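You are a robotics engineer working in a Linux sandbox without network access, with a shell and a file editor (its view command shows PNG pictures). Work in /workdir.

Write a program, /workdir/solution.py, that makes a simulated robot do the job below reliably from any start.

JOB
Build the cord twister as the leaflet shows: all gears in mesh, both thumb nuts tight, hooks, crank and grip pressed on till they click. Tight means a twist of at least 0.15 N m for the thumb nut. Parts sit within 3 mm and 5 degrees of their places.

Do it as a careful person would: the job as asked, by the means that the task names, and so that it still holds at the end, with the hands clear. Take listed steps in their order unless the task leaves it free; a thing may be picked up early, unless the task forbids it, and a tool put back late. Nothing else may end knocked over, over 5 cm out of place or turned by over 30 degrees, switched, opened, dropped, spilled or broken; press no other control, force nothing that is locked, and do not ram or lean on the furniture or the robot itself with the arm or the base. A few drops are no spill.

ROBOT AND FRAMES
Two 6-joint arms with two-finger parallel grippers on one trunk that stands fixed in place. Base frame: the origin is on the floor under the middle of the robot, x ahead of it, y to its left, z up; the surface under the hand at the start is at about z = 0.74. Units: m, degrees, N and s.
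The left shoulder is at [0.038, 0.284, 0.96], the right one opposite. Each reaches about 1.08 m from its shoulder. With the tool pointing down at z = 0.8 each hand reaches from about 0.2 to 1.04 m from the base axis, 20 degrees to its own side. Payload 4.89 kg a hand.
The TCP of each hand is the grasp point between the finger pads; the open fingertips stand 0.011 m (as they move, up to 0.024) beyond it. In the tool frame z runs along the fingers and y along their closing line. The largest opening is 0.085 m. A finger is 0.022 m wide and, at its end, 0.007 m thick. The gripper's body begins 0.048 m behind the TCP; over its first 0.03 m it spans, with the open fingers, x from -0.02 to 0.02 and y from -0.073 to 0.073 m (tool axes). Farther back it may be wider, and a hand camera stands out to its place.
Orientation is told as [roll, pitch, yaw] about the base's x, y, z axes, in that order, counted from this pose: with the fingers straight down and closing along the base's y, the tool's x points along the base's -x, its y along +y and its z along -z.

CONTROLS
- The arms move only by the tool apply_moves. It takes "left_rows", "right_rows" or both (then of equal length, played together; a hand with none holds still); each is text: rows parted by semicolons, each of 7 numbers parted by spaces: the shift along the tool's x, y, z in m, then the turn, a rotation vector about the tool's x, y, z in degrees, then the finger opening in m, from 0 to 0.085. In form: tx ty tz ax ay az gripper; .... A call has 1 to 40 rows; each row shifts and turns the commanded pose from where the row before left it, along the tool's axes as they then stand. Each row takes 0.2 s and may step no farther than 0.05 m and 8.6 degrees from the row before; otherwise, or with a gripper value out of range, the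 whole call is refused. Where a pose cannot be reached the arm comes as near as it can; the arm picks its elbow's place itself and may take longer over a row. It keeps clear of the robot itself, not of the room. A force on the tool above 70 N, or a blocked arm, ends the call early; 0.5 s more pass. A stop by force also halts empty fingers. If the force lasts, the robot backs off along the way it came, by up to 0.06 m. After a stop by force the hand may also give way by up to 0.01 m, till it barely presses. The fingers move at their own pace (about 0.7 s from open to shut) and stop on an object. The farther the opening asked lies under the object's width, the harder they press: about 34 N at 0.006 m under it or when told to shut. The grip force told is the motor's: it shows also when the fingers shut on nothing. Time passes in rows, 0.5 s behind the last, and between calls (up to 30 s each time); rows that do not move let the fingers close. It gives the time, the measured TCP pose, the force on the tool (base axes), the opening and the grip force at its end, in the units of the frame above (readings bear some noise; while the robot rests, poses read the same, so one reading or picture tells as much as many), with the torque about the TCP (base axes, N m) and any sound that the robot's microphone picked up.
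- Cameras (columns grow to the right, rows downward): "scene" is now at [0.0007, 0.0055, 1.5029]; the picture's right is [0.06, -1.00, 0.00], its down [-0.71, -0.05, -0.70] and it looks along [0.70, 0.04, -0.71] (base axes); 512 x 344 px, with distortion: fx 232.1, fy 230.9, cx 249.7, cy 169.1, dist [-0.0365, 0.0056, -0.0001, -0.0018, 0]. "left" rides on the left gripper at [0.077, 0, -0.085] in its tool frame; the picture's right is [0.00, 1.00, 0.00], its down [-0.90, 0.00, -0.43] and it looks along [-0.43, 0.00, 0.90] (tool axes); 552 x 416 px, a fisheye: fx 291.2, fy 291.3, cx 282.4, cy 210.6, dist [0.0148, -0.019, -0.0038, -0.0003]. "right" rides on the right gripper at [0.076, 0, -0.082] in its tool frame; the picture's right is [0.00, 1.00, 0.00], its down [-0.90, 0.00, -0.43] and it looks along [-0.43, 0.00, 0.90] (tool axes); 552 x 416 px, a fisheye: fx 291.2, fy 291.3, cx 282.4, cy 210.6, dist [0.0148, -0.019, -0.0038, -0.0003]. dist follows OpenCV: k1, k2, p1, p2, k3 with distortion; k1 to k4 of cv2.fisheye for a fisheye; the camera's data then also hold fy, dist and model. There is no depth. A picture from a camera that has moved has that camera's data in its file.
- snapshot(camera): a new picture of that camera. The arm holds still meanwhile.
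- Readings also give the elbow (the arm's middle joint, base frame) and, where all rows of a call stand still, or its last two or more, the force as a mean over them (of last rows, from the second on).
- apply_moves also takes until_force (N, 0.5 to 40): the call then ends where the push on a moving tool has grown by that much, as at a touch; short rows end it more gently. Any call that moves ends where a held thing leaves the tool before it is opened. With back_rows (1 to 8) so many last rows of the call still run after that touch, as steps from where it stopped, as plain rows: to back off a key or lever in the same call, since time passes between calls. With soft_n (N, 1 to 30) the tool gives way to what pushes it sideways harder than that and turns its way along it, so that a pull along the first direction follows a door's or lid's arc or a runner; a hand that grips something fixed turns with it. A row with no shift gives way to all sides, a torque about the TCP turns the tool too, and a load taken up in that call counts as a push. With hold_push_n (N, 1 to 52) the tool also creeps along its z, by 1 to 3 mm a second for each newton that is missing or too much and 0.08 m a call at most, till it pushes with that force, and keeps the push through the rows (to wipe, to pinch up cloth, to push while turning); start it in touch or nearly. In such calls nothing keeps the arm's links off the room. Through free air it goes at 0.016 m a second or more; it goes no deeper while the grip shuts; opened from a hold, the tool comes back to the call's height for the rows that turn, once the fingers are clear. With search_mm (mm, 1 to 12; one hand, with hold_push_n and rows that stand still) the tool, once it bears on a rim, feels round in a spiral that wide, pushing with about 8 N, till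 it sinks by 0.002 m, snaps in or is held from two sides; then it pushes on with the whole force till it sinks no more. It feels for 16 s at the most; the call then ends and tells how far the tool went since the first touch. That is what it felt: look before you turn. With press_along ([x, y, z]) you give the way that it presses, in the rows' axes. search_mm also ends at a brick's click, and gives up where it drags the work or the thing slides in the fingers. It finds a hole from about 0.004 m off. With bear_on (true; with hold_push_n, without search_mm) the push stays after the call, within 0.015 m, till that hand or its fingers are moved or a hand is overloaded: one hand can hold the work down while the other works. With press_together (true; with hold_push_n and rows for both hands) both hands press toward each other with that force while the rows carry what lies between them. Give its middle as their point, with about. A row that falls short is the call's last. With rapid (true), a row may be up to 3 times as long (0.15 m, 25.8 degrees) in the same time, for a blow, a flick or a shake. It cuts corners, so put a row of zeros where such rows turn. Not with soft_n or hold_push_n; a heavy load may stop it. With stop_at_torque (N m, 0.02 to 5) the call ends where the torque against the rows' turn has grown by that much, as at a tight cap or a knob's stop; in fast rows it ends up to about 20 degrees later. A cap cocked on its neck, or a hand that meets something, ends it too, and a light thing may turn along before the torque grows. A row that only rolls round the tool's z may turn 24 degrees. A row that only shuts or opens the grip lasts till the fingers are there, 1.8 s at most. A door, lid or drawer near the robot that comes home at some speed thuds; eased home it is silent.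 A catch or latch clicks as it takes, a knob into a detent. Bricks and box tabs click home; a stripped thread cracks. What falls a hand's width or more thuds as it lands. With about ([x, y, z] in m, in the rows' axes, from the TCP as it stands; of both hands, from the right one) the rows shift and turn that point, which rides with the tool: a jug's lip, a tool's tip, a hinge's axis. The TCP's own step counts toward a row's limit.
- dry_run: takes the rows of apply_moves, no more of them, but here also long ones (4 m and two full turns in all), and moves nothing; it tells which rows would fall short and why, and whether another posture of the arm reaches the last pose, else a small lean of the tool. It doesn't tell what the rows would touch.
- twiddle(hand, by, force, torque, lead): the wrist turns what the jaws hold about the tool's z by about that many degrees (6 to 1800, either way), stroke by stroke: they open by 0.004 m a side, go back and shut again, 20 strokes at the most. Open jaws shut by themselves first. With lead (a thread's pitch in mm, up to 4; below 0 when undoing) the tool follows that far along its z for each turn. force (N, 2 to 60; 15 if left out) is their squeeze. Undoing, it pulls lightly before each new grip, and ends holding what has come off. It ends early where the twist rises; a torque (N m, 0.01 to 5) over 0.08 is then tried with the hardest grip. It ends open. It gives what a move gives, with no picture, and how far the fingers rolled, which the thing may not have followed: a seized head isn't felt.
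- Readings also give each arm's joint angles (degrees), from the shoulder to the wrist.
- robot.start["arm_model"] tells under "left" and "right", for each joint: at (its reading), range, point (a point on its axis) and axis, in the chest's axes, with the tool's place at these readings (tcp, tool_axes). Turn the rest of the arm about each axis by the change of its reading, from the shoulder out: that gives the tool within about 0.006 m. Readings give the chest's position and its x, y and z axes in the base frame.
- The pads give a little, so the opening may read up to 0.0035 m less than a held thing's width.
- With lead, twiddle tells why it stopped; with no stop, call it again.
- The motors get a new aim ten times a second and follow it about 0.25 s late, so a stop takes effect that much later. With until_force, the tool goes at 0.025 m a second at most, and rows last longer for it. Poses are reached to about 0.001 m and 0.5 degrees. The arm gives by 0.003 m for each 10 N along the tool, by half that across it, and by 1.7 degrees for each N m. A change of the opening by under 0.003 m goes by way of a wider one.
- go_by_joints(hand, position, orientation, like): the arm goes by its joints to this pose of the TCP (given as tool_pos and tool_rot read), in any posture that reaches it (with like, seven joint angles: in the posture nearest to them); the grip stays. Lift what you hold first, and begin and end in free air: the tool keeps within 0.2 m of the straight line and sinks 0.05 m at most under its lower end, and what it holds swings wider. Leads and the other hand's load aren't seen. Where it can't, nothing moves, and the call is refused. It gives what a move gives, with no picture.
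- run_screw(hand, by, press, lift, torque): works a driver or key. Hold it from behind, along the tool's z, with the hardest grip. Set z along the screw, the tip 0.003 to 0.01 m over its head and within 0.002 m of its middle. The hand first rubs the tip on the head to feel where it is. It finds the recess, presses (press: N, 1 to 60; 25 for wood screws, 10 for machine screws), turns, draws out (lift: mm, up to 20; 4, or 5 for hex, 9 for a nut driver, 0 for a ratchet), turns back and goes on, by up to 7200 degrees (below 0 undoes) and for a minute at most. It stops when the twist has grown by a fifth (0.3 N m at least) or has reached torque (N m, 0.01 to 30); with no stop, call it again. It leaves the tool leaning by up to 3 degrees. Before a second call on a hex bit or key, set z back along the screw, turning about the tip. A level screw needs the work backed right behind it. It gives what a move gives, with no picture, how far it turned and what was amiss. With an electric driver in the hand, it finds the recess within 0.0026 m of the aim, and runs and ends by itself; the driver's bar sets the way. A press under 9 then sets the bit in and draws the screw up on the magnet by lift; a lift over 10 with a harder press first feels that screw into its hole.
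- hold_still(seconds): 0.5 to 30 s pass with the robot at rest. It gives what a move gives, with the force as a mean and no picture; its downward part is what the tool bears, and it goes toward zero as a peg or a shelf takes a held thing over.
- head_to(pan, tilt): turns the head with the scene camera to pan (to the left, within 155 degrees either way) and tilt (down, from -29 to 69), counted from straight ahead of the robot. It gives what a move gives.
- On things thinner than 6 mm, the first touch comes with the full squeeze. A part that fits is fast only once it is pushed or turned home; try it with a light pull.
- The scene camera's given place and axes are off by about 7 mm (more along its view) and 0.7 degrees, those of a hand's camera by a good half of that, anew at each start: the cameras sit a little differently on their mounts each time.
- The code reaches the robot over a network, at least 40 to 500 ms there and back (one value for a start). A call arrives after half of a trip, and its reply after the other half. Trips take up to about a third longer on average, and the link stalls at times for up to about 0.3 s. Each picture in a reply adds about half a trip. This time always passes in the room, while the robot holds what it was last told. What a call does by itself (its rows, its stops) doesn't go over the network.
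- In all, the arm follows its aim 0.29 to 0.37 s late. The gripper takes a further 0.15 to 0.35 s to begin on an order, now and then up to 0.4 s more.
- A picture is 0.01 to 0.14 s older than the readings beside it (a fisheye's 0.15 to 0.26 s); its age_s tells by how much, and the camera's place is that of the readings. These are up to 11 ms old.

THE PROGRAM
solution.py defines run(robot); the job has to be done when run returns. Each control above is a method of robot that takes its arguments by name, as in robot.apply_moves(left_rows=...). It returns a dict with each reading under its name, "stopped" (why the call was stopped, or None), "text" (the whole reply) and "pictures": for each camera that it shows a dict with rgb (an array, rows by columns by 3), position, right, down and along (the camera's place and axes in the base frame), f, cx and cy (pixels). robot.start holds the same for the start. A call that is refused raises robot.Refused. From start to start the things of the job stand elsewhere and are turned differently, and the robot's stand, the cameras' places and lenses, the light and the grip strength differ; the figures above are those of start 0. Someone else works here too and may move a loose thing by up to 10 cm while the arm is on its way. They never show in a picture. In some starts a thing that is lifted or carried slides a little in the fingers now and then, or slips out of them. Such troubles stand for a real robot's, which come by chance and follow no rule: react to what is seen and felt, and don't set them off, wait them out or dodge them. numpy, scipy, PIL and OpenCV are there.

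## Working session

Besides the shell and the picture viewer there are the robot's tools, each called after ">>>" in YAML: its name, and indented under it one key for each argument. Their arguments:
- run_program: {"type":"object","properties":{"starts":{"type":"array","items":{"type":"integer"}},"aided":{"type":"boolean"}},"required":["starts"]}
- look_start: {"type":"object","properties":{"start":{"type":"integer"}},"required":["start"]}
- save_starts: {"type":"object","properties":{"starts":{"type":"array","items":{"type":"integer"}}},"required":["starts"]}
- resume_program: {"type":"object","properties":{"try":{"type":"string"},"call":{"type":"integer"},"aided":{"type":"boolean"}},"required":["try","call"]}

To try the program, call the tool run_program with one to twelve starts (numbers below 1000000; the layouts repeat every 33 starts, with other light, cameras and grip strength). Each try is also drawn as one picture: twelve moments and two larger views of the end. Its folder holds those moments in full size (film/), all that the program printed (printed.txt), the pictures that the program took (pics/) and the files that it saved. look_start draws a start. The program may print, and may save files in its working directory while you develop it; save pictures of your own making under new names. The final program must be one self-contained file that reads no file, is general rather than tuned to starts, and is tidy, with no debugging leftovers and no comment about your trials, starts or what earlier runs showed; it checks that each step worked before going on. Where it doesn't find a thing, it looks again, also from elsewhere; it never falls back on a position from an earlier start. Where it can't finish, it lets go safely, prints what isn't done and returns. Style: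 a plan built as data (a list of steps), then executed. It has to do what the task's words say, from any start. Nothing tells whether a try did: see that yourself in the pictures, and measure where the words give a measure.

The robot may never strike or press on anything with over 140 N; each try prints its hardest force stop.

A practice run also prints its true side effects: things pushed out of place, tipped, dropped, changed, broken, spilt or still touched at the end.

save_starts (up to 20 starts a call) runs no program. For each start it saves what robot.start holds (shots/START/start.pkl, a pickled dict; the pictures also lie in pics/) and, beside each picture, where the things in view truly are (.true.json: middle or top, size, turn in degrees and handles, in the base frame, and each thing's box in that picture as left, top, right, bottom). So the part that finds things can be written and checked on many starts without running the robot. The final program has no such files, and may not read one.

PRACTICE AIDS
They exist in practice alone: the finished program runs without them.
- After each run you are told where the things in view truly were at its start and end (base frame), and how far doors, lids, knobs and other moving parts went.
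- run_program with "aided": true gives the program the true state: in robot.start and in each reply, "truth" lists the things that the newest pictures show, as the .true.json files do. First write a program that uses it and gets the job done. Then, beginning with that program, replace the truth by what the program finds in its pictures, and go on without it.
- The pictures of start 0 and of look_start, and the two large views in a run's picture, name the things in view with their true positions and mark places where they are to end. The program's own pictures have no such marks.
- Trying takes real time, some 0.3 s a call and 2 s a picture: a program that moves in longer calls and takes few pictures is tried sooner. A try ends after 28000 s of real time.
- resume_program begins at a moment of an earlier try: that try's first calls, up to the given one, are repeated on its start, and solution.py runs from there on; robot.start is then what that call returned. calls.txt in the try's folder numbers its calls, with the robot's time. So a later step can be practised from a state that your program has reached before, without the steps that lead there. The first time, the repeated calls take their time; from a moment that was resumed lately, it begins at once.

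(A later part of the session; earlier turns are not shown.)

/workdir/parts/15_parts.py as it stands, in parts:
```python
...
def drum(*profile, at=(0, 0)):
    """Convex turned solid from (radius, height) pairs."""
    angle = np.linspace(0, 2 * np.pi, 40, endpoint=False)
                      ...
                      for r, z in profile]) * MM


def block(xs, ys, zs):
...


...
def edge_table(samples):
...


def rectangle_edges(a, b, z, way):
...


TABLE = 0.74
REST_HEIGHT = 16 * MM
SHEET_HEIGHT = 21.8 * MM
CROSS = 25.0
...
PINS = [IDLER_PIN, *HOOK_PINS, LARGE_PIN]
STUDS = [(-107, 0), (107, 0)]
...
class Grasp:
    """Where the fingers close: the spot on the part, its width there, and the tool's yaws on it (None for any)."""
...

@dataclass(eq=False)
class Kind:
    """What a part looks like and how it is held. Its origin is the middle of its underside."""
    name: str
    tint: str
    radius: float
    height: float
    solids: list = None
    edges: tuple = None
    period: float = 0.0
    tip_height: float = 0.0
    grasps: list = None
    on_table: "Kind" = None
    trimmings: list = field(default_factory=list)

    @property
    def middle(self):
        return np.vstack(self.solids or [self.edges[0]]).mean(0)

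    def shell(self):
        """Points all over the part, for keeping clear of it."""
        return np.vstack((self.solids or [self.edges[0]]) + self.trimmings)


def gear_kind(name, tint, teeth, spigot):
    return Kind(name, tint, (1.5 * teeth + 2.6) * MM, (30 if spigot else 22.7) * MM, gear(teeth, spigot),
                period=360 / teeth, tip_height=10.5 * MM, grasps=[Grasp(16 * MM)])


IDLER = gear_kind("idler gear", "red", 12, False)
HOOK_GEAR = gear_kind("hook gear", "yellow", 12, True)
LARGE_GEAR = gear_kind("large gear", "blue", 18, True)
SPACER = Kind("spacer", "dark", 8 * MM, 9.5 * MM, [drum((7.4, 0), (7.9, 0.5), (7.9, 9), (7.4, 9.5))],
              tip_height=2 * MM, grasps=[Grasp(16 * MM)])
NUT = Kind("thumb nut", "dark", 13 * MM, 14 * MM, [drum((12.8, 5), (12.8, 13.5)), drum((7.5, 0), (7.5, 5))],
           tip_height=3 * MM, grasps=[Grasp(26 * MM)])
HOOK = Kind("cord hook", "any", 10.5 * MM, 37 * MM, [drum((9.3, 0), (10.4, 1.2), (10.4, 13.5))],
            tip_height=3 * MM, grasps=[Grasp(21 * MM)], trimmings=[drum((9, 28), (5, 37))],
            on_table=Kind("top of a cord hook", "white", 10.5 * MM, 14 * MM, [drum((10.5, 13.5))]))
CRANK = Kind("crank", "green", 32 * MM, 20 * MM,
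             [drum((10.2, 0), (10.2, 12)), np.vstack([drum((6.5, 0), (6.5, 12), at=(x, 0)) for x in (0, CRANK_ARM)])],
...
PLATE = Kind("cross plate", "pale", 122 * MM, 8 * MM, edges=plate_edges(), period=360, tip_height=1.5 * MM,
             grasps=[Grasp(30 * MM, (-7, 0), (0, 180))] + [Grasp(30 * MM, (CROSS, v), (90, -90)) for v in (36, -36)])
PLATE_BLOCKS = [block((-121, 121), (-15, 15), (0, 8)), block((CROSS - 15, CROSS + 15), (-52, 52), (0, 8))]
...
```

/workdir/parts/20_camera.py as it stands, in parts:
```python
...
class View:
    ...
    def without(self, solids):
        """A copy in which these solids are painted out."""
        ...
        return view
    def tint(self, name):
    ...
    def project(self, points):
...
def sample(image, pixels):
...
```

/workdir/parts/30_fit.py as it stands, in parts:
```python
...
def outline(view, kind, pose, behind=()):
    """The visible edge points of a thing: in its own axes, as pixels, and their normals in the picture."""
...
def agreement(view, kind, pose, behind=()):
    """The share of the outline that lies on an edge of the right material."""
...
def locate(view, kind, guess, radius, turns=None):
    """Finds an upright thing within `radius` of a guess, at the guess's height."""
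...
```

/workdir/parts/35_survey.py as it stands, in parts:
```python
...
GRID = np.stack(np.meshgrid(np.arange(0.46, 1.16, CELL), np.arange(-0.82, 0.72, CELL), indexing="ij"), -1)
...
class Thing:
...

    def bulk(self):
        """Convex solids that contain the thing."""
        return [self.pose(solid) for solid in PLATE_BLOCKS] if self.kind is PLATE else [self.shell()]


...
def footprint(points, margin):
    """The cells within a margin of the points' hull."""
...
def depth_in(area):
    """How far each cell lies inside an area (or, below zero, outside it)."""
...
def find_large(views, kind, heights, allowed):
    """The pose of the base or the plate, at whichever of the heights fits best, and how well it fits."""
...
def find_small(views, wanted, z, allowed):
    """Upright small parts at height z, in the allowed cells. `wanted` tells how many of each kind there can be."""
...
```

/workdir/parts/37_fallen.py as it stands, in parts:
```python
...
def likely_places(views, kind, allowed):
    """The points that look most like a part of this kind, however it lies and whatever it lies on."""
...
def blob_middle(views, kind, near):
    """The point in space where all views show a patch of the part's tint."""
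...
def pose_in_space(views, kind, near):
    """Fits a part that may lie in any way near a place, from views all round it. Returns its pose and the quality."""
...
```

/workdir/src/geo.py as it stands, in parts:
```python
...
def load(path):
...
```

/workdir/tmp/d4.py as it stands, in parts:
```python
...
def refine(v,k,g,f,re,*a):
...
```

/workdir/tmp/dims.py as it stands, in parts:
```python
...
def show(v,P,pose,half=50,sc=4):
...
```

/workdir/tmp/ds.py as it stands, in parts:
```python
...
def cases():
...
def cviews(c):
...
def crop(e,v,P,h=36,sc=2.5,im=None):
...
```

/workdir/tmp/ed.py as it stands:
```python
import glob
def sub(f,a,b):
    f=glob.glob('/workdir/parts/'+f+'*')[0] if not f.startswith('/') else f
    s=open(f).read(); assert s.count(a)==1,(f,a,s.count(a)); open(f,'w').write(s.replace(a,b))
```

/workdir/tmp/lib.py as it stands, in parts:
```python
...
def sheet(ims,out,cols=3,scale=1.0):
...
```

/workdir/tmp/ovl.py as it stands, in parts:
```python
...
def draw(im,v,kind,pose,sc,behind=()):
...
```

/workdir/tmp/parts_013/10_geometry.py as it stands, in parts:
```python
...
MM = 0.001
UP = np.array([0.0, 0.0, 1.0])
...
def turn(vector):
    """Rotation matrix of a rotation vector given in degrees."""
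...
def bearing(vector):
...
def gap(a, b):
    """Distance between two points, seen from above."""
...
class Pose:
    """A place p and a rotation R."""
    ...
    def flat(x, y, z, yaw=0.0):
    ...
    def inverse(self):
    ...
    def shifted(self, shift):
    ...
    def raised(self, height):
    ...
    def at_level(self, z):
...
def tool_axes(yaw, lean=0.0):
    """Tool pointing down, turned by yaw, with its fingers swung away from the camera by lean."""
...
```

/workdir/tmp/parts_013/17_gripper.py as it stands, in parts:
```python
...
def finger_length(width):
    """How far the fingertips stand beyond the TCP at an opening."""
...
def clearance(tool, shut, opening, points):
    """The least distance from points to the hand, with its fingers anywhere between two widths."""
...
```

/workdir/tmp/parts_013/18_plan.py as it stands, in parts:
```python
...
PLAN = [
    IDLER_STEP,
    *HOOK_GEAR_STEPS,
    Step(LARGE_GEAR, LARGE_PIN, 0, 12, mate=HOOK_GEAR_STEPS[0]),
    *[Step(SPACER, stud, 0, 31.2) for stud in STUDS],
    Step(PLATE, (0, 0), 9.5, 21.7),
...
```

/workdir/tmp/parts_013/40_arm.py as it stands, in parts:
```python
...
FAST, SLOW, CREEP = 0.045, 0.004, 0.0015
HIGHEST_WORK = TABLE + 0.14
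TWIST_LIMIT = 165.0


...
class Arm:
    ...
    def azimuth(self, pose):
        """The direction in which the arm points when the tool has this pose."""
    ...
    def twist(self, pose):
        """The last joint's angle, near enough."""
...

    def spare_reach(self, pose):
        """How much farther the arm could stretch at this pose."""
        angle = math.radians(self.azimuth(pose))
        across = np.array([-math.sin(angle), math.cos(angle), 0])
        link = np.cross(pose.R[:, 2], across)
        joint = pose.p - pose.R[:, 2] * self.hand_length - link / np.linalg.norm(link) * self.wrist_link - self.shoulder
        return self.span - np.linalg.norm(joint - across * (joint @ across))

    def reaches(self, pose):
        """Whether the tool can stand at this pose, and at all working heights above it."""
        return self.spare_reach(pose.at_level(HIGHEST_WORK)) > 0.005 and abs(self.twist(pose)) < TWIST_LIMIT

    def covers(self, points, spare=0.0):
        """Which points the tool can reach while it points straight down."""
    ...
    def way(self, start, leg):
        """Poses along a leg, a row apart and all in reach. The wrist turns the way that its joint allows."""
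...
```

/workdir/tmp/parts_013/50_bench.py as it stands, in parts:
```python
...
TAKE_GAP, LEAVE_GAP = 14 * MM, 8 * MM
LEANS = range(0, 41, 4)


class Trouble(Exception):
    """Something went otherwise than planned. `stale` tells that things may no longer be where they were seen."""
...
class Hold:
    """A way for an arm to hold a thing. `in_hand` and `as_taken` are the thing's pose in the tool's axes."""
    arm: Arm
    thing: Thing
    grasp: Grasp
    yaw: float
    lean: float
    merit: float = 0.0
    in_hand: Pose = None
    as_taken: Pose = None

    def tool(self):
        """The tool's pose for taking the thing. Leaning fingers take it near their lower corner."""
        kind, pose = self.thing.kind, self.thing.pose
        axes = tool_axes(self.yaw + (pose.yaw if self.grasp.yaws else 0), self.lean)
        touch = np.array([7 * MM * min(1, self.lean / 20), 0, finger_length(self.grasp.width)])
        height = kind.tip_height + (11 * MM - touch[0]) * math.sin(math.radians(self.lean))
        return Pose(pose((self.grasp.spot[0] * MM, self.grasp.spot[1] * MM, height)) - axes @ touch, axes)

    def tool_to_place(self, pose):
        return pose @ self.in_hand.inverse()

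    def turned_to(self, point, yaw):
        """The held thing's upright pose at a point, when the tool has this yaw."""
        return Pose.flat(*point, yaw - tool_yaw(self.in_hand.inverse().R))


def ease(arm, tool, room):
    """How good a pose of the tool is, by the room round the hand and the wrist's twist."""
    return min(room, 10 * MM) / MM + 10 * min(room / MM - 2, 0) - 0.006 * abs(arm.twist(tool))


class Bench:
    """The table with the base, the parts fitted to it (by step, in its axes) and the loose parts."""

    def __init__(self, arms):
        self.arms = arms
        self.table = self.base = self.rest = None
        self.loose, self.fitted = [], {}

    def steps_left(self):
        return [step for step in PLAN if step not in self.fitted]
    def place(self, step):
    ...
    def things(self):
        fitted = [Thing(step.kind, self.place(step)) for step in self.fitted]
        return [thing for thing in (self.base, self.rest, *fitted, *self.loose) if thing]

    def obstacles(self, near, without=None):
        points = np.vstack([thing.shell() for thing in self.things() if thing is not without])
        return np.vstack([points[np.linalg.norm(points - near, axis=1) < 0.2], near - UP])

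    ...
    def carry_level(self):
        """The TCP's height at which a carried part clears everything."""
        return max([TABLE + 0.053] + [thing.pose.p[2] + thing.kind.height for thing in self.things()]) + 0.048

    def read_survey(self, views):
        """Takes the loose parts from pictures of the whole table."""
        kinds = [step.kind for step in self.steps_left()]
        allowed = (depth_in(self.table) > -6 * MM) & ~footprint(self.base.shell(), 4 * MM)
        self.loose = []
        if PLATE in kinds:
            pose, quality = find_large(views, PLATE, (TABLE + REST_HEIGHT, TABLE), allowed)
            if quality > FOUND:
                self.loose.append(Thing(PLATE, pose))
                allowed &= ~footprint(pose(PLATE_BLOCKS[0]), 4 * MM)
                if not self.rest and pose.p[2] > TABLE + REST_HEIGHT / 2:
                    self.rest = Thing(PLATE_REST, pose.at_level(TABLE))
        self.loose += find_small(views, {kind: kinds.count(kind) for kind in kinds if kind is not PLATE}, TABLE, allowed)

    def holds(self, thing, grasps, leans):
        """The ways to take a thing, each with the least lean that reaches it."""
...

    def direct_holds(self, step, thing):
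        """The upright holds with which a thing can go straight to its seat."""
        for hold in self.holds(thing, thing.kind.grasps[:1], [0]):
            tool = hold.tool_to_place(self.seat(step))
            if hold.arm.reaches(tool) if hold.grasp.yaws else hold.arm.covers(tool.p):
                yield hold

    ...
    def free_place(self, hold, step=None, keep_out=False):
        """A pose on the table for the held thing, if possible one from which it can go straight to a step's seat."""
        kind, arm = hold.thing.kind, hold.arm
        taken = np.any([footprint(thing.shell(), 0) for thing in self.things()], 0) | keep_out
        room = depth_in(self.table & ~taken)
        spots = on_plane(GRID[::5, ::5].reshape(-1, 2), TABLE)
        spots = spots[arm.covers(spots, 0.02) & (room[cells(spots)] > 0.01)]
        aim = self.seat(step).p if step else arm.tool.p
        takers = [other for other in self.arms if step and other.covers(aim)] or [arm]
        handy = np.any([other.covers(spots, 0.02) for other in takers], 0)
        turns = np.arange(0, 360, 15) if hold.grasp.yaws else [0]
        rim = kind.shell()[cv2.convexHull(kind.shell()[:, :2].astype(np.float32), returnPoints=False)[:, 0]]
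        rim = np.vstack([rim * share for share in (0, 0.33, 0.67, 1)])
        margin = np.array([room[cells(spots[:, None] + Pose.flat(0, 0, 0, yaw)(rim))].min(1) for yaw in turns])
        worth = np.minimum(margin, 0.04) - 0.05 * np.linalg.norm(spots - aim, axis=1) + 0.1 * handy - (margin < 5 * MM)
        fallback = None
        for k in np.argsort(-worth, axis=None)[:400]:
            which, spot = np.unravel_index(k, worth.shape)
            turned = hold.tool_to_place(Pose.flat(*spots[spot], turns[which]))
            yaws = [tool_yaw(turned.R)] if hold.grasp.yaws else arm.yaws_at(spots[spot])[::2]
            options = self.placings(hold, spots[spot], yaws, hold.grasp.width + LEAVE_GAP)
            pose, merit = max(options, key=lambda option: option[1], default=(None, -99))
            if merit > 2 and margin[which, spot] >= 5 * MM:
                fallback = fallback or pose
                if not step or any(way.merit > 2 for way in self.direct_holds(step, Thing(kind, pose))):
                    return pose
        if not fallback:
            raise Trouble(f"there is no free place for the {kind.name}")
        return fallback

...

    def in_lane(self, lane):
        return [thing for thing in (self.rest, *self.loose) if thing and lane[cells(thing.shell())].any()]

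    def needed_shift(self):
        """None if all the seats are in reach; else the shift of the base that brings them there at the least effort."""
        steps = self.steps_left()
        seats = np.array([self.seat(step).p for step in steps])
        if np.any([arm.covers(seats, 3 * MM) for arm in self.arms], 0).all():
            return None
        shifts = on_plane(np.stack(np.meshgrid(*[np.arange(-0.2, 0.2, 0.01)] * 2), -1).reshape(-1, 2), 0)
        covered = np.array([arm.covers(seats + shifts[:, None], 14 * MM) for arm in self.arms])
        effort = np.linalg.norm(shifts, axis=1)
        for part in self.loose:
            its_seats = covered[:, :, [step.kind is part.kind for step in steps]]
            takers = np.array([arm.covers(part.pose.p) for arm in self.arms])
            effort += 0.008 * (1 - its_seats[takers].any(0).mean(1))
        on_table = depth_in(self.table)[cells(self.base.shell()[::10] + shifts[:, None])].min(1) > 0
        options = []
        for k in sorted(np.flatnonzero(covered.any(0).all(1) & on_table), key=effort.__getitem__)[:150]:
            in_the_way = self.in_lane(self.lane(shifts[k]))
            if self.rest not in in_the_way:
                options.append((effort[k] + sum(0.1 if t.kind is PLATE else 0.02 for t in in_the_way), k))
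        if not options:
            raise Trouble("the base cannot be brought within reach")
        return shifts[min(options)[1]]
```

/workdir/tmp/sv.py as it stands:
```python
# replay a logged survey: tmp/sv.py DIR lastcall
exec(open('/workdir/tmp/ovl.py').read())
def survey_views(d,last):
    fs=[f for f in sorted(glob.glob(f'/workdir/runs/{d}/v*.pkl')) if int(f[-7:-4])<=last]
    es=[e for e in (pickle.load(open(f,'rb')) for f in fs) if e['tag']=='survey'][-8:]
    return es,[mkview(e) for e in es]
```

```bash
cd /workdir/tmp; cp -r ../parts parts_014b; cat > e1.py <<'EOF'
from ed import sub
sub('00','import copy\n','import copy\nimport itertools\n')
# ---- parts
sub('15','''    """Where the fingers close: the spot on the part, its width there, and the tool's yaws on it (None for any)."""
    width: float
    spot: tuple = (0, 0)
''','''    """Where the fingers close: the part's width there, heights at which it has that width, the spot on the part,
    and the tool's yaws on it (None for any)."""
    width: float
    band: tuple
    spot: tuple = (0, 0)
''')
sub('15','''    grasps: list = None
''','''    grasps: list = None
    rim_grasps: list = field(default_factory=list)
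''')
sub('15','''    return Kind(name, tint, (1.5 * teeth + 2.6) * MM, (30 if spigot else 22.7) * MM, gear(teeth, spigot),
                period=360 / teeth, tip_height=10.5 * MM, grasps=[Grasp(16 * MM)])''',
'''    radius = (1.5 * teeth + 2.6) * MM
    return Kind(name, tint, radius, (30 if spigot else 22.7) * MM, gear(teeth, spigot), period=360 / teeth,
                tip_height=10.5 * MM, grasps=[Grasp(16 * MM, (14, 19))], rim_grasps=[Grasp(2 * radius, (2.5, 5))])''')
sub('15','tip_height=2 * MM, grasps=[Grasp(16 * MM)])','tip_height=2 * MM, grasps=[Grasp(16 * MM, (3, 6.5))])')
sub('15','Grasp(26 * MM)','Grasp(26 * MM, (7.5, 11))')
sub('15','grasps=[Grasp(21 * MM)]','grasps=[Grasp(21 * MM, (4, 11))]')
sub('15','Grasp(21 * MM, yaws=(0, 180)), Grasp(42 * MM, (10.6, 0), (90, -90))','Grasp(21 * MM, (3, 9), yaws=(0, 180)), Grasp(42 * MM, (3, 9), (10.6, 0), (90, -90))')
sub('15','tip_height=7 * MM, grasps=[Grasp(16 * MM)])','tip_height=7 * MM, grasps=[Grasp(16 * MM, (10.5, 18))])')
sub('15','''             grasps=[Grasp(30 * MM, (-7, 0), (0, 180))] + [Grasp(30 * MM, (CROSS, v), (90, -90)) for v in (36, -36)])''',
'''             trimmings=[face(118, 12, 8)], grasps=[Grasp(30 * MM, (6,), (-7, 0), (0, 180))]
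             + [Grasp(30 * MM, (6,), (CROSS, v), (90, -90)) for v in (36, -36)])''')
sub('15','''edges=edge_table(rectangle_edges(97, 24, 16, 1)))''','''edges=edge_table(rectangle_edges(97, 24, 16, 1)),
                  trimmings=[face(92, 19, 16)])''')
sub('15','''            trimmings=[drum((3, 12), at=pin) for pin in PINS] + [drum((3, 31.2), at=stud) for stud in STUDS],
            grasps=[Grasp((b - a + 5.5) * MM, ((a + b) / 2, 0), (90, -90))''','''            trimmings=[face(132, 62, -1.2)] + [drum((3, 12), at=pin) for pin in PINS]
            + [drum((3, 11), (3, 21), (3, 31.2), at=stud) for stud in STUDS],
            grasps=[Grasp((b - a + 5.5) * MM, (), ((a + b) / 2, 0), (90, -90))''')
sub('15','''def gear(teeth, spigot):''','''def face(a, b, z):
    """Points all over a level rectangle."""
    return block(np.linspace(-a, a, a // 4), np.linspace(-b, b, b // 4), [z])


def gear(teeth, spigot):''')
sub('17','''def gripper_solids(width):''','''def fingertip_level(tool, width):
    return tool([(x, 0, finger_length(width)) for x in (-11 * MM, 11 * MM)])[:, 2].min()


def gripper_solids(width):''')
# ---- fallen
sub('37','''def likely_places(views, kind, allowed):
    """The points that look most like a part of this kind, however it lies and whatever it lies on."""
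    if kind is PLATE:
        pose, _ = find_large(views, PLATE, FALL_HEIGHTS, allowed)
        return [pose] if pose else []
''','''def likely_places(views, kind, odds):
    """The places that look most like a part of this kind, however it lies and whatever it lies on."""
    if kind is PLATE:
        pose, _ = find_large(views, PLATE, FALL_HEIGHTS, odds > 0)
        return [pose] if pose else []
''')
sub('37','for tint in tints]) * allowed','for tint in tints]) * odds')
sub('37','while len(places) < 3 and scores.max() > 0.1:','while len(places) < 4 and scores.max() > 0:')
sub('37','''    middle, fits = blob_middle(views, kind, near.p), []
''','''    middle = blob_middle(views, kind, near.p)
    on_sheet = [locate(view, kind, near.at_level(TABLE + SHEET_HEIGHT), 16 * MM)[0] for view in views] if kind is HOOK else []
    fits = [refine(views, kind, guess, UPRIGHT, (4, 3, 2)) for guess in on_sheet]
''')
EOF
python3 e1.py; cd /workdir/tmp; (OMP_NUM_THREADS=1 python3 d2.py 0 hook > d20.txt 2>&1 &  OMP_NUM_THREADS=1 python3 d2.py 1 hook > d21.txt 2>&1; wait); cat d20.txt d21.txt
```

```text
0:66 cord hook true 0 fit 0 q 0.78 err [-0.1  0.3 -1.3] cue 0.15 flipped 0.15 t 2 
0:141 cord hook true 0 fit 0 q 0.65 err [ 0.7  0.3 -1.1] cue 0.14 flipped 0.15 t 2 
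11:275 cord hook true 90 fit 88 q 0.79 err [-0.2 -0.   0.4] cue 0.15 flipped 0.05 t 3 
11:311 cord hook true 90 fit 92 q 0.86 err [-0.8  0.2  0.4] cue 0.15 flipped 0.03 t 2 
14:157 hook gear true 0 fit 0 q 0.86 err [-0.4  0.1  0.6] cue 0.00 flipped 0.00 t 11 
14:205 cord hook true 0 fit 0 q 0.72 err [-0.4  0.1 -0.2] cue 0.15 flipped 0.15 t 3 
5:221 hook gear true 129 fit 130 q 0.94 err [ 0.5 -0.1 -0.9] cue 0.15 flipped 0.00 t 11 
8:246 hook gear true 0 fit 0 q 0.89 err [-0.3  0.4  0.8] cue 0.00 flipped 0.00 t 13 
0:121 hook gear true 0 fit 0 q 0.91 err [ 0.3 -0.4  0.5] cue 0.00 flipped 0.00 t 11 
0:231 hook gear true 129 fit 130 q 0.95 err [ 0.1  0.3 -1. ] cue 0.15 flipped 0.00 t 12 
13:235 cord hook true 90 fit 88 q 0.95 err [-0.4 -0.3  0.5] cue 0.12 flipped 0.04 t 2 
13:271 cord hook true 90 fit 90 q 0.66 err [ 0.7 18.5  0.2] cue 0.10 flipped 0.05 t 3 
13:307 cord hook true 90 fit 88 q 0.89 err [ 0.6 -0.5  0.6] cue 0.12 flipped 0.04 t 3 
14:127 cord hook true 90 fit 90 q 0.91 err [0.3 0.3 0.3] cue 0.15 flipped 0.05 t 2 
14:225 hook gear true 129 fit 130 q 0.95 err [ 0.2 -0.2 -1. ] cue 0.15 flipped 0.00 t 13 
5:78 cord hook true 90 fit 89 q 0.80 err [-2.9  0.2 -0.3] cue 0.15 flipped 0.05 t 3 
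8:130 cord hook true 90 fit 91 q 0.91 err [ 0.2  0.1 -0.1] cue 0.15 flipped 0.07 t 3 
8:206 cord hook true 90 fit 90 q 0.95 err [-0.1 -0.1  0.3] cue 0.12 flipped 0.05 t 3 
8:266 cord hook true 90 fit 91 q 0.94 err [ 0.5  0.4 -0.2] cue 0.15 flipped 0.04 t 3 
8:304 hook gear true 0 fit 0 q 0.93 err [0.3 0.5 0.2] cue 0.00 flipped 0.00 t 14 
```

```bash
cd /workdir/tmp; cat > neg.py <<'EOF'
exec(open('/workdir/tmp/ds.py').read())
import time
C=cases(); part=int(sys.argv[1])
for c in C[part::2]:
    es,vs=cviews(c); e=es[0]; base=Pose(*e['base'])
    known=[Thing(KINDS[n],Pose(*p)) for n,p in e['loose'][:-1]]+[Thing(PLAN[k].kind,base@Pose(*p)) for k,p in e['fitted'].items()]
    spots=[('pin',base((u*MM,v*MM,0))) for u,v in PINS]+[('stud',base((u*MM,v*MM,0))) for u,v in STUDS]+[(t.kind.name,t.pose.p) for t in known]+[('rim',base((u*MM,v*MM,0))) for u in (-130,0,130) for v in (-62,62)]
    spots=[(n,p) for n,p in spots if .04<gap(p,c['P'])<.10]
    rng=np.random.default_rng(c['n']); rng.shuffle(spots)
    for n,p in spots[:2]:
        for K in (HOOK,SPACER,NUT):
            sol=[t.pose(s) for t in known if t.kind.tint==K.tint for s in t.kind.solids]
            pose,q=pose_in_space([v.without(sol) for v in vs],K,Pose(p))
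            print(c['id'],K.name,'at',n,'q %.2f tilt %.0f z %.0f off %.0f'%(q,pose.tilt,pose(K.middle)[2]*1000-740,gap(pose(K.middle),p)*1000),flush=True)
EOF
(OMP_NUM_THREADS=1 timeout 560 python3 neg.py 0 > n0.txt 2>&1 &  OMP_NUM_THREADS=1 timeout 560 python3 neg.py 1 > n1.txt 2>&1; wait); cat n0.txt n1.txt | wc -l; cat n0.txt n1.txt | awk '{for(i=1;i<=NF;i++) if($i=="q") print $(i+1), $0}' | sort -r | head -30
```

```text
183
0.82 14:257 spacer at rim q 0.82 tilt 39 z 45 off 20
0.78 8:322 spacer at stud q 0.78 tilt 151 z 31 off 25
0.66 13:327 spacer at idler gear q 0.66 tilt 39 z 41 off 0
0.63 13:289 spacer at thumb nut q 0.63 tilt 180 z 6 off 10
0.62 11:293 cord hook at cord hook q 0.62 tilt 101 z 19 off 12
0.61 5:78 spacer at thumb nut q 0.61 tilt 0 z 3 off 9
0.58 11:293 cord hook at cord hook q 0.58 tilt 66 z 12 off 21
0.53 8:304 spacer at large gear q 0.53 tilt 0 z 12 off 1
0.53 14:175 spacer at large gear q 0.53 tilt 0 z 11 off 0
0.53 11:311 spacer at thumb nut q 0.53 tilt 0 z 7 off 9
0.49 13:289 thumb nut at thumb nut q 0.49 tilt 68 z 4 off 10
0.48 11:311 thumb nut at thumb nut q 0.48 tilt 98 z 5 off 3
0.46 8:186 cord hook at hook gear q 0.46 tilt 0 z 28 off 5
0.45 14:225 spacer at idler gear q 0.45 tilt 61 z 8 off 20
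0.45 0:251 spacer at thumb nut q 0.45 tilt 180 z 7 off 9
0.44 11:224 cord hook at hook gear q 0.44 tilt 0 z 28 off 8
0.43 8:322 spacer at rim q 0.43 tilt 106 z 21 off 20
0.42 14:78 spacer at thumb nut q 0.42 tilt 0 z 12 off 11
0.41 8:186 cord hook at pin q 0.41 tilt 0 z 25 off 6
0.41 13:307 spacer at crank q 0.41 tilt 62 z 20 off 16
0.41 13:271 thumb nut at thumb nut q 0.41 tilt 93 z 10 off 11
0.41 11:275 cord hook at rim q 0.41 tilt 68 z 25 off 16
0.41 11:224 cord hook at idler gear q 0.41 tilt 0 z 26 off 16
0.40 8:186 spacer at pin q 0.40 tilt 131 z 29 off 23
0.40 13:271 spacer at thumb nut q 0.40 tilt 180 z 6 off 9
0.39 8:206 spacer at rim q 0.39 tilt 69 z 24 off 18
0.39 8:168 cord hook at idler gear q 0.39 tilt 0 z 28 off 12
0.38 8:322 cord hook at rim q 0.38 tilt 115 z 21 off 17
0.38 0:289 cord hook at pin q 0.38 tilt 0 z 25 off 35
0.38 0:271 spacer at rim q 0.38 tilt 112 z 23 off 24
```

```bash
cd /workdir/tmp; cat > neg2.py <<'EOF'
exec(open('/workdir/tmp/ds.py').read())
ims=[]
for c in cases():
    if c['id'] not in ('14:257','8:322','13:327'): continue
    es,vs=cviews(c); e=es[0]; base=Pose(*e['base'])
    known=[Thing(KINDS[n],Pose(*p)) for n,p in e['loose'][:-1]]+[Thing(PLAN[k].kind,base@Pose(*p)) for k,p in e['fitted'].items()]
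    spots=[('pin',base((u*MM,v*MM,0))) for u,v in PINS]+[('stud',base((u*MM,v*MM,0))) for u,v in STUDS]+[(t.kind.name,t.pose.p) for t in known]+[('rim',base((u*MM,v*MM,0))) for u in (-130,0,130) for v in (-62,62)]
    spots=[(n,p) for n,p in spots if .04<gap(p,c['P'])<.10]
    rng=np.random.default_rng(c['n']); rng.shuffle(spots); K=SPACER
    sol=[t.pose(s) for t in known if t.kind.tint==K.tint for s in t.kind.solids]; ws=[v.without(sol) for v in vs]
    pose,q=max((pose_in_space(ws,K,Pose(p)) for n,p in spots[:2]),key=lambda f:f[1]); print(c['id'],q,[(round(agreement(w,K,pose),2),len(outline(w,K,pose)[0])) for w in ws])
    for e,v in zip(es,ws):
        im=cv2.resize(np.clip(v.rgb*130,0,255).astype(np.uint8),None,fx=3,fy=3,interpolation=cv2.INTER_CUBIC); draw(im,v,K,pose,3); ims.append(crop(e,v,pose.p,40,3,im))
sheet(ims,'m.png',4)
EOF
python3 neg2.py
```

```text
13:327 0.6636930226636109 [(0.62, 50), (0.67, 55), (0.84, 68), (0.52, 63)]
14:257 0.8206635318704284 [(0.91, 55), (0.78, 51), (0.71, 58), (0.88, 68)]
8:322 0.7777489722602867 [(0.92, 52), (0.73, 52), (0.73, 62), (0.73, 67)]
```

View /workdir/tmp/m.png

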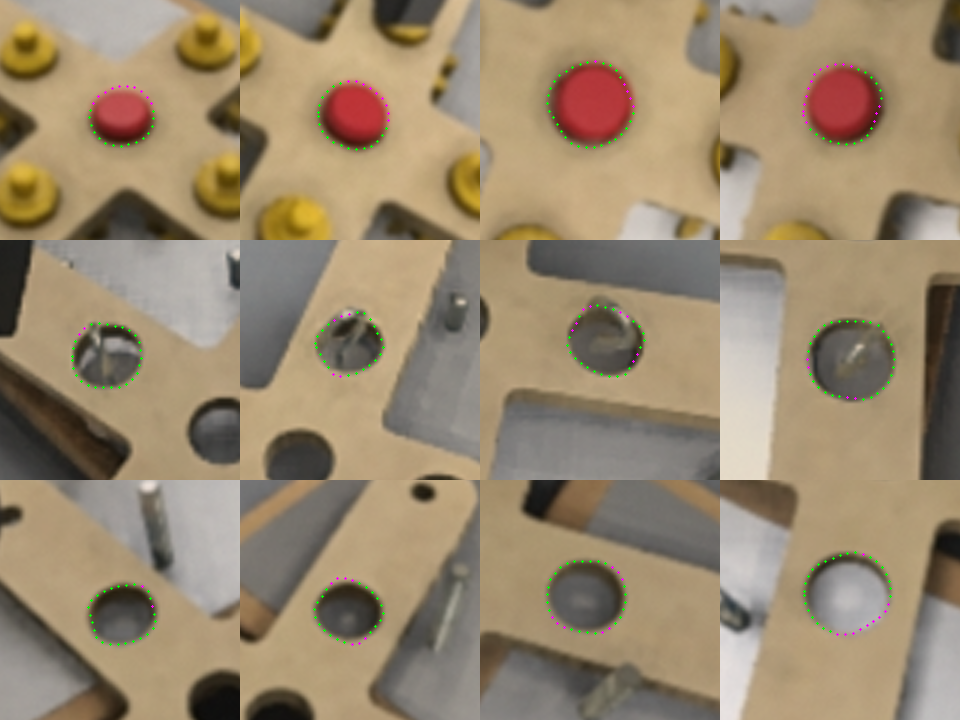

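```bash
cd /workdir/tmp; cat > neg3.py <<'EOF'
exec(open('/workdir/tmp/ds.py').read())
F={i:Pose(p,R) for f in ('fits0.pkl','fits1.pkl') for i,p,R in pickle.load(open(f,'rb'))}
def dark(vs,P): return np.median([sample(v.tint('dark'),v.project(P+drum((3,-2),(5,0),(3,2)))[None]) for v in vs])
for c in cases():
    es,vs=cviews(c); e=es[0]
    if c['kind'].tint=='dark': print(c['id'],c['kind'].name,'%.2f'%dark(vs,c['P']))
    if c['kind'] is PLATE:
        t=[t for t in e['truth'] if t['name']=='cross plate'][0]; P=Pose.flat(*c['P'],t['yaw'])
        print(c['id'],'holes',[round(float(dark(vs,P((u*MM,v*MM,0)))),2) for u,v in PINS])
EOF
python3 neg3.py
```

```text
0:159 thumb nut 0.84
0:251 thumb nut 0.97
0:289 holes [0.08, 0.27, 0.02, 0.56, -0.1, 0.77]
11:224 thumb nut 1.12
11:293 thumb nut 0.94
13:327 thumb nut 0.94
13:347 thumb nut 1.05
14:78 thumb nut 0.95
14:257 holes [0.42, 0.44, 0.18, 0.61, 0.13, 0.42]
5:151 spacer 1.02
5:191 thumb nut 1.03
8:168 thumb nut 0.91
8:186 spacer 0.97
8:284 thumb nut 0.90
8:322 holes [1.37, 1.07, 0.11, 0.82, 0.84, 0.97]
```

```bash
cd /workdir/tmp; cat > e2.py <<'EOF'
from ed import sub
# ---- survey
sub('35','''    def bulk(self):
        """Convex solids that contain the thing."""
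        return [self.pose(solid) for solid in PLATE_BLOCKS] if self.kind is PLATE else [self.shell()]
''','''    def top(self):
        return self.shell()[:, 2].max()

    def bulk(self):
        """Convex solids that contain the thing."""
        return [self.pose(solid) for solid in PLATE_BLOCKS] if self.kind is PLATE else [self.shell()]

    def same_as(self, other):
        return other.kind is self.kind and gap(other.pose.p, self.pose.p) < 4 * MM
''')
# ---- arm
sub('40','''    def spare_reach(self, pose):
        """How much farther the arm could stretch at this pose."""
        angle = math.radians(self.azimuth(pose))
        across = np.array([-math.sin(angle), math.cos(angle), 0])
        link = np.cross(pose.R[:, 2], across)
        joint = pose.p - pose.R[:, 2] * self.hand_length - link / np.linalg.norm(link) * self.wrist_link - self.shoulder
        return self.span - np.linalg.norm(joint - across * (joint @ across))

    def reaches(self, pose):
        """Whether the tool can stand at this pose, and at all working heights above it."""
        return self.spare_reach(pose.at_level(HIGHEST_WORK)) > 0.005 and abs(self.twist(pose)) < TWIST_LIMIT
''','''    def forearm_end(self, pose):
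        """Where the forearm ends when the tool has this pose: from the shoulder, in the arm's plane."""
        angle = math.radians(self.azimuth(pose))
        across = np.array([-math.sin(angle), math.cos(angle), 0])
        link = np.cross(pose.R[:, 2], across)
        joint = pose.p - pose.R[:, 2] * self.hand_length - link / np.linalg.norm(link) * self.wrist_link - self.shoulder
        return joint - across * (joint @ across)

    def spare_reach(self, pose):
        """How much farther the arm could stretch at this pose."""
        return self.span - np.linalg.norm(self.forearm_end(pose))

    def reaches(self, pose):
        """Whether the tool can stand at this pose, and at all working heights above it."""
        return (self.spare_reach(pose.at_level(HIGHEST_WORK)) > 0.005 and abs(self.twist(pose)) < TWIST_LIMIT
                and self.shoulder[2] + self.forearm_end(pose)[2] > LOWEST_FOREARM)
''')
sub('40','''HIGHEST_WORK = TABLE + 0.14
''','''HIGHEST_WORK = TABLE + 0.14
LOWEST_FOREARM = TABLE + 0.14
''')
# ---- bench
sub('50','''LEANS = range(0, 41, 4)
''','''LEANS = range(0, 41, 4)
TURNING_LEANS = (-55, -47, -38, -25, -12, 0, 12, 22, 30, 38)
PAD_SPOTS = list(itertools.product((-7.5, -4, 0, 4, 7.5), (2.5, 5, 8)))
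''')
sub('50','''    def tool_to_place(self, pose):''','''    def note_grip(self):
        """The closing fingers have pushed the thing to the middle between them."""
        in_hand = self.arm.tool.inverse() @ self.thing.pose
        off_middle = in_hand(np.array([*self.grasp.spot, 0]) * MM)[1]
        self.in_hand = self.as_taken = in_hand.shifted((0, -off_middle, 0))

    def tool_to_place(self, pose):''')
sub('50','''    as_taken: Pose = None

''','''    as_taken: Pose = None
    turning = False

''')
sub('50','''def ease(arm, tool, room):''','''@dataclass(eq=False)
class TurningHold(Hold):
    """A hold on a fallen part, which the hand turns by changing its lean. Here `in_hand` is an upright frame at the
    level where the part, or else a finger, comes down on the table."""
    taking: Pose = None
    turning = True

    def tool(self):
        return self.taking

    def note_grip(self):
        pass


def closing_ways(thing, grasp):
    """The tool's yaws at which level fingers meet a grasp, each with the thing's pose once they have squared it."""
    pose = thing.pose
    if grasp.yaws:
        lines = [pose.R @ turn((0, 0, yaw))[:, 1] for yaw in grasp.yaws]
    else:
        lines = [turn((0, 0, bearing(pose.R[:, 2]) + yaw))[:, 1] for yaw in range(0, 360, 30)]
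        lines = [line for line in lines if abs(line @ pose.R[:, 2]) < 0.12]
    for line in lines:
        if abs(line[2]) < 0.6:
            yaw, spot = bearing(line) - 90, np.array([*grasp.spot, np.mean(grasp.band)]) * MM
            R = turn(turn((0, 0, yaw))[:, 0] * -math.degrees(math.asin(line[2]))) @ pose.R
            yield yaw, Pose(pose(spot) - R @ spot, R)


def turning_ways(thing, grasp):
    """Tool poses that take a fallen thing, each with the frame that it is set down by and a merit. That is the
    higher the nearer to upright the thing ends, the less it drops and the deeper it lies between the pads."""
    shell, width = thing.kind.shell(), grasp.width
    floor = thing.shell()[:, 2].min()
    for (yaw, pose), lean in itertools.product(closing_ways(thing, grasp), TURNING_LEANS):
        tilt = math.degrees(math.atan2(-pose.R[:, 2] @ turn((0, 0, yaw))[:, 0], pose.R[2, 2]))
        last_lean = np.clip(lean - tilt, TURNING_LEANS[0], TURNING_LEANS[-1])
        axes, last_axes = tool_axes(yaw, lean), tool_axes(yaw, last_lean)
        below_origin = (shell @ (last_axes @ axes.T @ pose.R)[2]).min()
        for level, (x, depth) in itertools.product(grasp.band, PAD_SPOTS):
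            tool = Pose(pose(np.array([*grasp.spot, level]) * MM) - axes @ (x * MM, 0, finger_length(width) - depth * MM), axes)
            if fingertip_level(tool, width) > floor + 1.2 * MM:
                turned = Pose(tool.p, last_axes)
                end = turned @ tool.inverse() @ pose
                drop = max(0.0, end.p[2] + below_origin + MM - fingertip_level(turned, width))
                frame = Pose.flat(*end(thing.kind.middle * (0, 0, 1))[:2], end.p[2] + below_origin - drop, end.yaw)
                merit = (0.8 * min(depth, 11 - abs(x), 0.2 * width / MM) - 0.2 * abs(tilt + last_lean - lean)
                         - 0.8 * drop / MM - 0.02 * (abs(lean) + abs(last_lean)))
                yield merit, tool, turned.inverse() @ frame, yaw, lean


def ease(arm, tool, room):''')
sub('50','''    """The table with the base, the parts fitted to it (by step, in its axes) and the loose parts."""''',
'''    """The table with the base, the parts fitted to it (by step, in its axes), the loose parts that stand upright
    and those that have fallen. `odds` tells for each cell how likely a lost part is to be there."""''')
sub('50','''        self.loose, self.fitted = [], {}
''','''        self.loose, self.fallen, self.fitted = [], [], {}
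        self.odds = np.ones(GRID.shape[:2])
''')
sub('50','''*fitted, *self.loose) if thing]''','''*fitted, *self.loose, *self.fallen) if thing]

    def missing(self, kind):
        """How many parts of a kind are still needed but not found."""
        return sum(step.kind is kind for step in self.steps_left()) - sum(part.kind is kind for part in self.loose + self.fallen)

    def lookalikes(self, kind):
        """Solids that contain the known things which could be taken for a part of this kind."""
        return [solid for thing in self.things() for solid in thing.bulk()
                if thing.kind.tint == kind.tint and kind is not PLATE or (kind, thing.kind) == (SPACER, PLATE)]

    def forget(self, thing):
        for things in (self.loose, self.fallen):
            things[:] = [other for other in things if other is not thing]

    def lost_near(self, *points):
        self.odds = 1 / (1 + (np.minimum(depth_in(footprint(np.array(points), 0)), 0) / 0.1) ** 2)

    def note_part(self, kind, pose):
        """Counts a part that was looked at closely among the upright or the fallen ones."""
        levels = [z for z in (TABLE, TABLE + REST_HEIGHT * (kind is PLATE)) if abs(pose.p[2] - z) < 2.5 * MM]
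        if levels and pose.tilt < (1.5 if kind is PLATE else 4):
            self.loose.append(Thing(kind, Pose.flat(*pose.p[:2], levels[0], pose.yaw)))
        else:
            self.fallen.append(Thing(kind, pose))''')
sub('50','''if thing is not without])
        return np.vstack([points[np.linalg.norm(points - near, axis=1) < 0.2], near - UP])''','''if not (without and thing.same_as(without))])
        return np.vstack([points[np.linalg.norm(points - near, axis=1) < 0.25], near - UP])''')
sub('50','''[thing.pose.p[2] + thing.kind.height for thing in self.things()]''','''[thing.top() for thing in self.things()]''')
sub('50','''    def read_survey(self, views):
        """Takes the loose parts from pictures of the whole table."""
        kinds = [step.kind for step in self.steps_left()]
        allowed = (depth_in(self.table) > -6 * MM) & ~footprint(self.base.shell(), 4 * MM)
        self.loose = []
''','''    def upright_parts(self, views):
        """The loose parts that pictures of the whole table show."""
        kinds, parts = [step.kind for step in self.steps_left()], []
        allowed = (depth_in(self.table) > -6 * MM) & ~footprint(self.base.shell(), 4 * MM)
''')
sub('50','self.loose.append(Thing(PLATE, pose))','parts.append(Thing(PLATE, pose))')
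sub('50','self.loose += find_small(','return parts + find_small(')
sub('50','''    def direct_holds(self, step, thing):''','''    def turning_holds(self, thing):
        """The best ways to take a fallen part so that it can be set down upright, or nearer to that."""
        others, shell, best = self.obstacles(thing.pose.p, thing), thing.shell(), -math.inf
        ways = [(grasp, *way) for grasp in thing.kind.grasps + thing.kind.rim_grasps for way in turning_ways(thing, grasp)]
        for grasp, merit, tool, in_hand, yaw, lean in sorted(ways, key=lambda way: -way[1]):
            arms = [arm for arm in self.arms if merit + 10 > best and arm.reaches(tool)]
            if arms:
                points = np.vstack([others, shell[np.abs((shell - tool.p) @ tool.R[:, 1]) > grasp.width / 2 + 3 * MM]])
                room = min(clearance(tool.raised(z), grasp.width, grasp.width + TAKE_GAP, points) for z in (0, 0.01, 0.02))
                for arm in arms:
                    worth = merit + ease(arm, tool, room) - 3 * (grasp is not thing.kind.grasps[0])
                    best = max(best, worth)
                    yield TurningHold(arm, thing, grasp, yaw, lean, worth, in_hand, taking=tool)

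    def direct_holds(self, step, thing):''')
sub('50','''        handy = np.any([other.covers(spots, 0.02) for other in takers], 0)
''','''        spare, enough = (0.15, 0.07) if hold.turning else (0.02, 0.04)
        handy = np.any([other.covers(spots, spare) for other in takers], 0)
''')
sub('50','np.minimum(margin, 0.04)','np.minimum(margin, enough)')
sub('50','''        if np.any([arm.covers(seats, 3 * MM) for arm in self.arms], 0).all():''','''        if np.any([arm.covers(seats, (1.5 if self.fitted else 8) * MM) for arm in self.arms], 0).all():''')
sub('50','''    def in_lane(self, lane):''','''    def dragging_holds(self, shift):
        """The ways to slide the base: by two of its pins or by a fitted part, the nearer to its middle the better."""
        for thing in [self.base] + [Thing(step.kind, self.place(step)) for step in self.fitted if step.finish == "rest"]:
            for hold in self.holds(thing, thing.kind.grasps, [0]):
                hold.merit -= 0.1 * gap(hold.tool().p, self.base.pose.p) / MM
                if hold.arm.reaches(hold.tool().shifted(shift)):
                    yield hold

    def in_lane(self, lane):''')
EOF
python3 e2.py
```

```text
(no output)
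```

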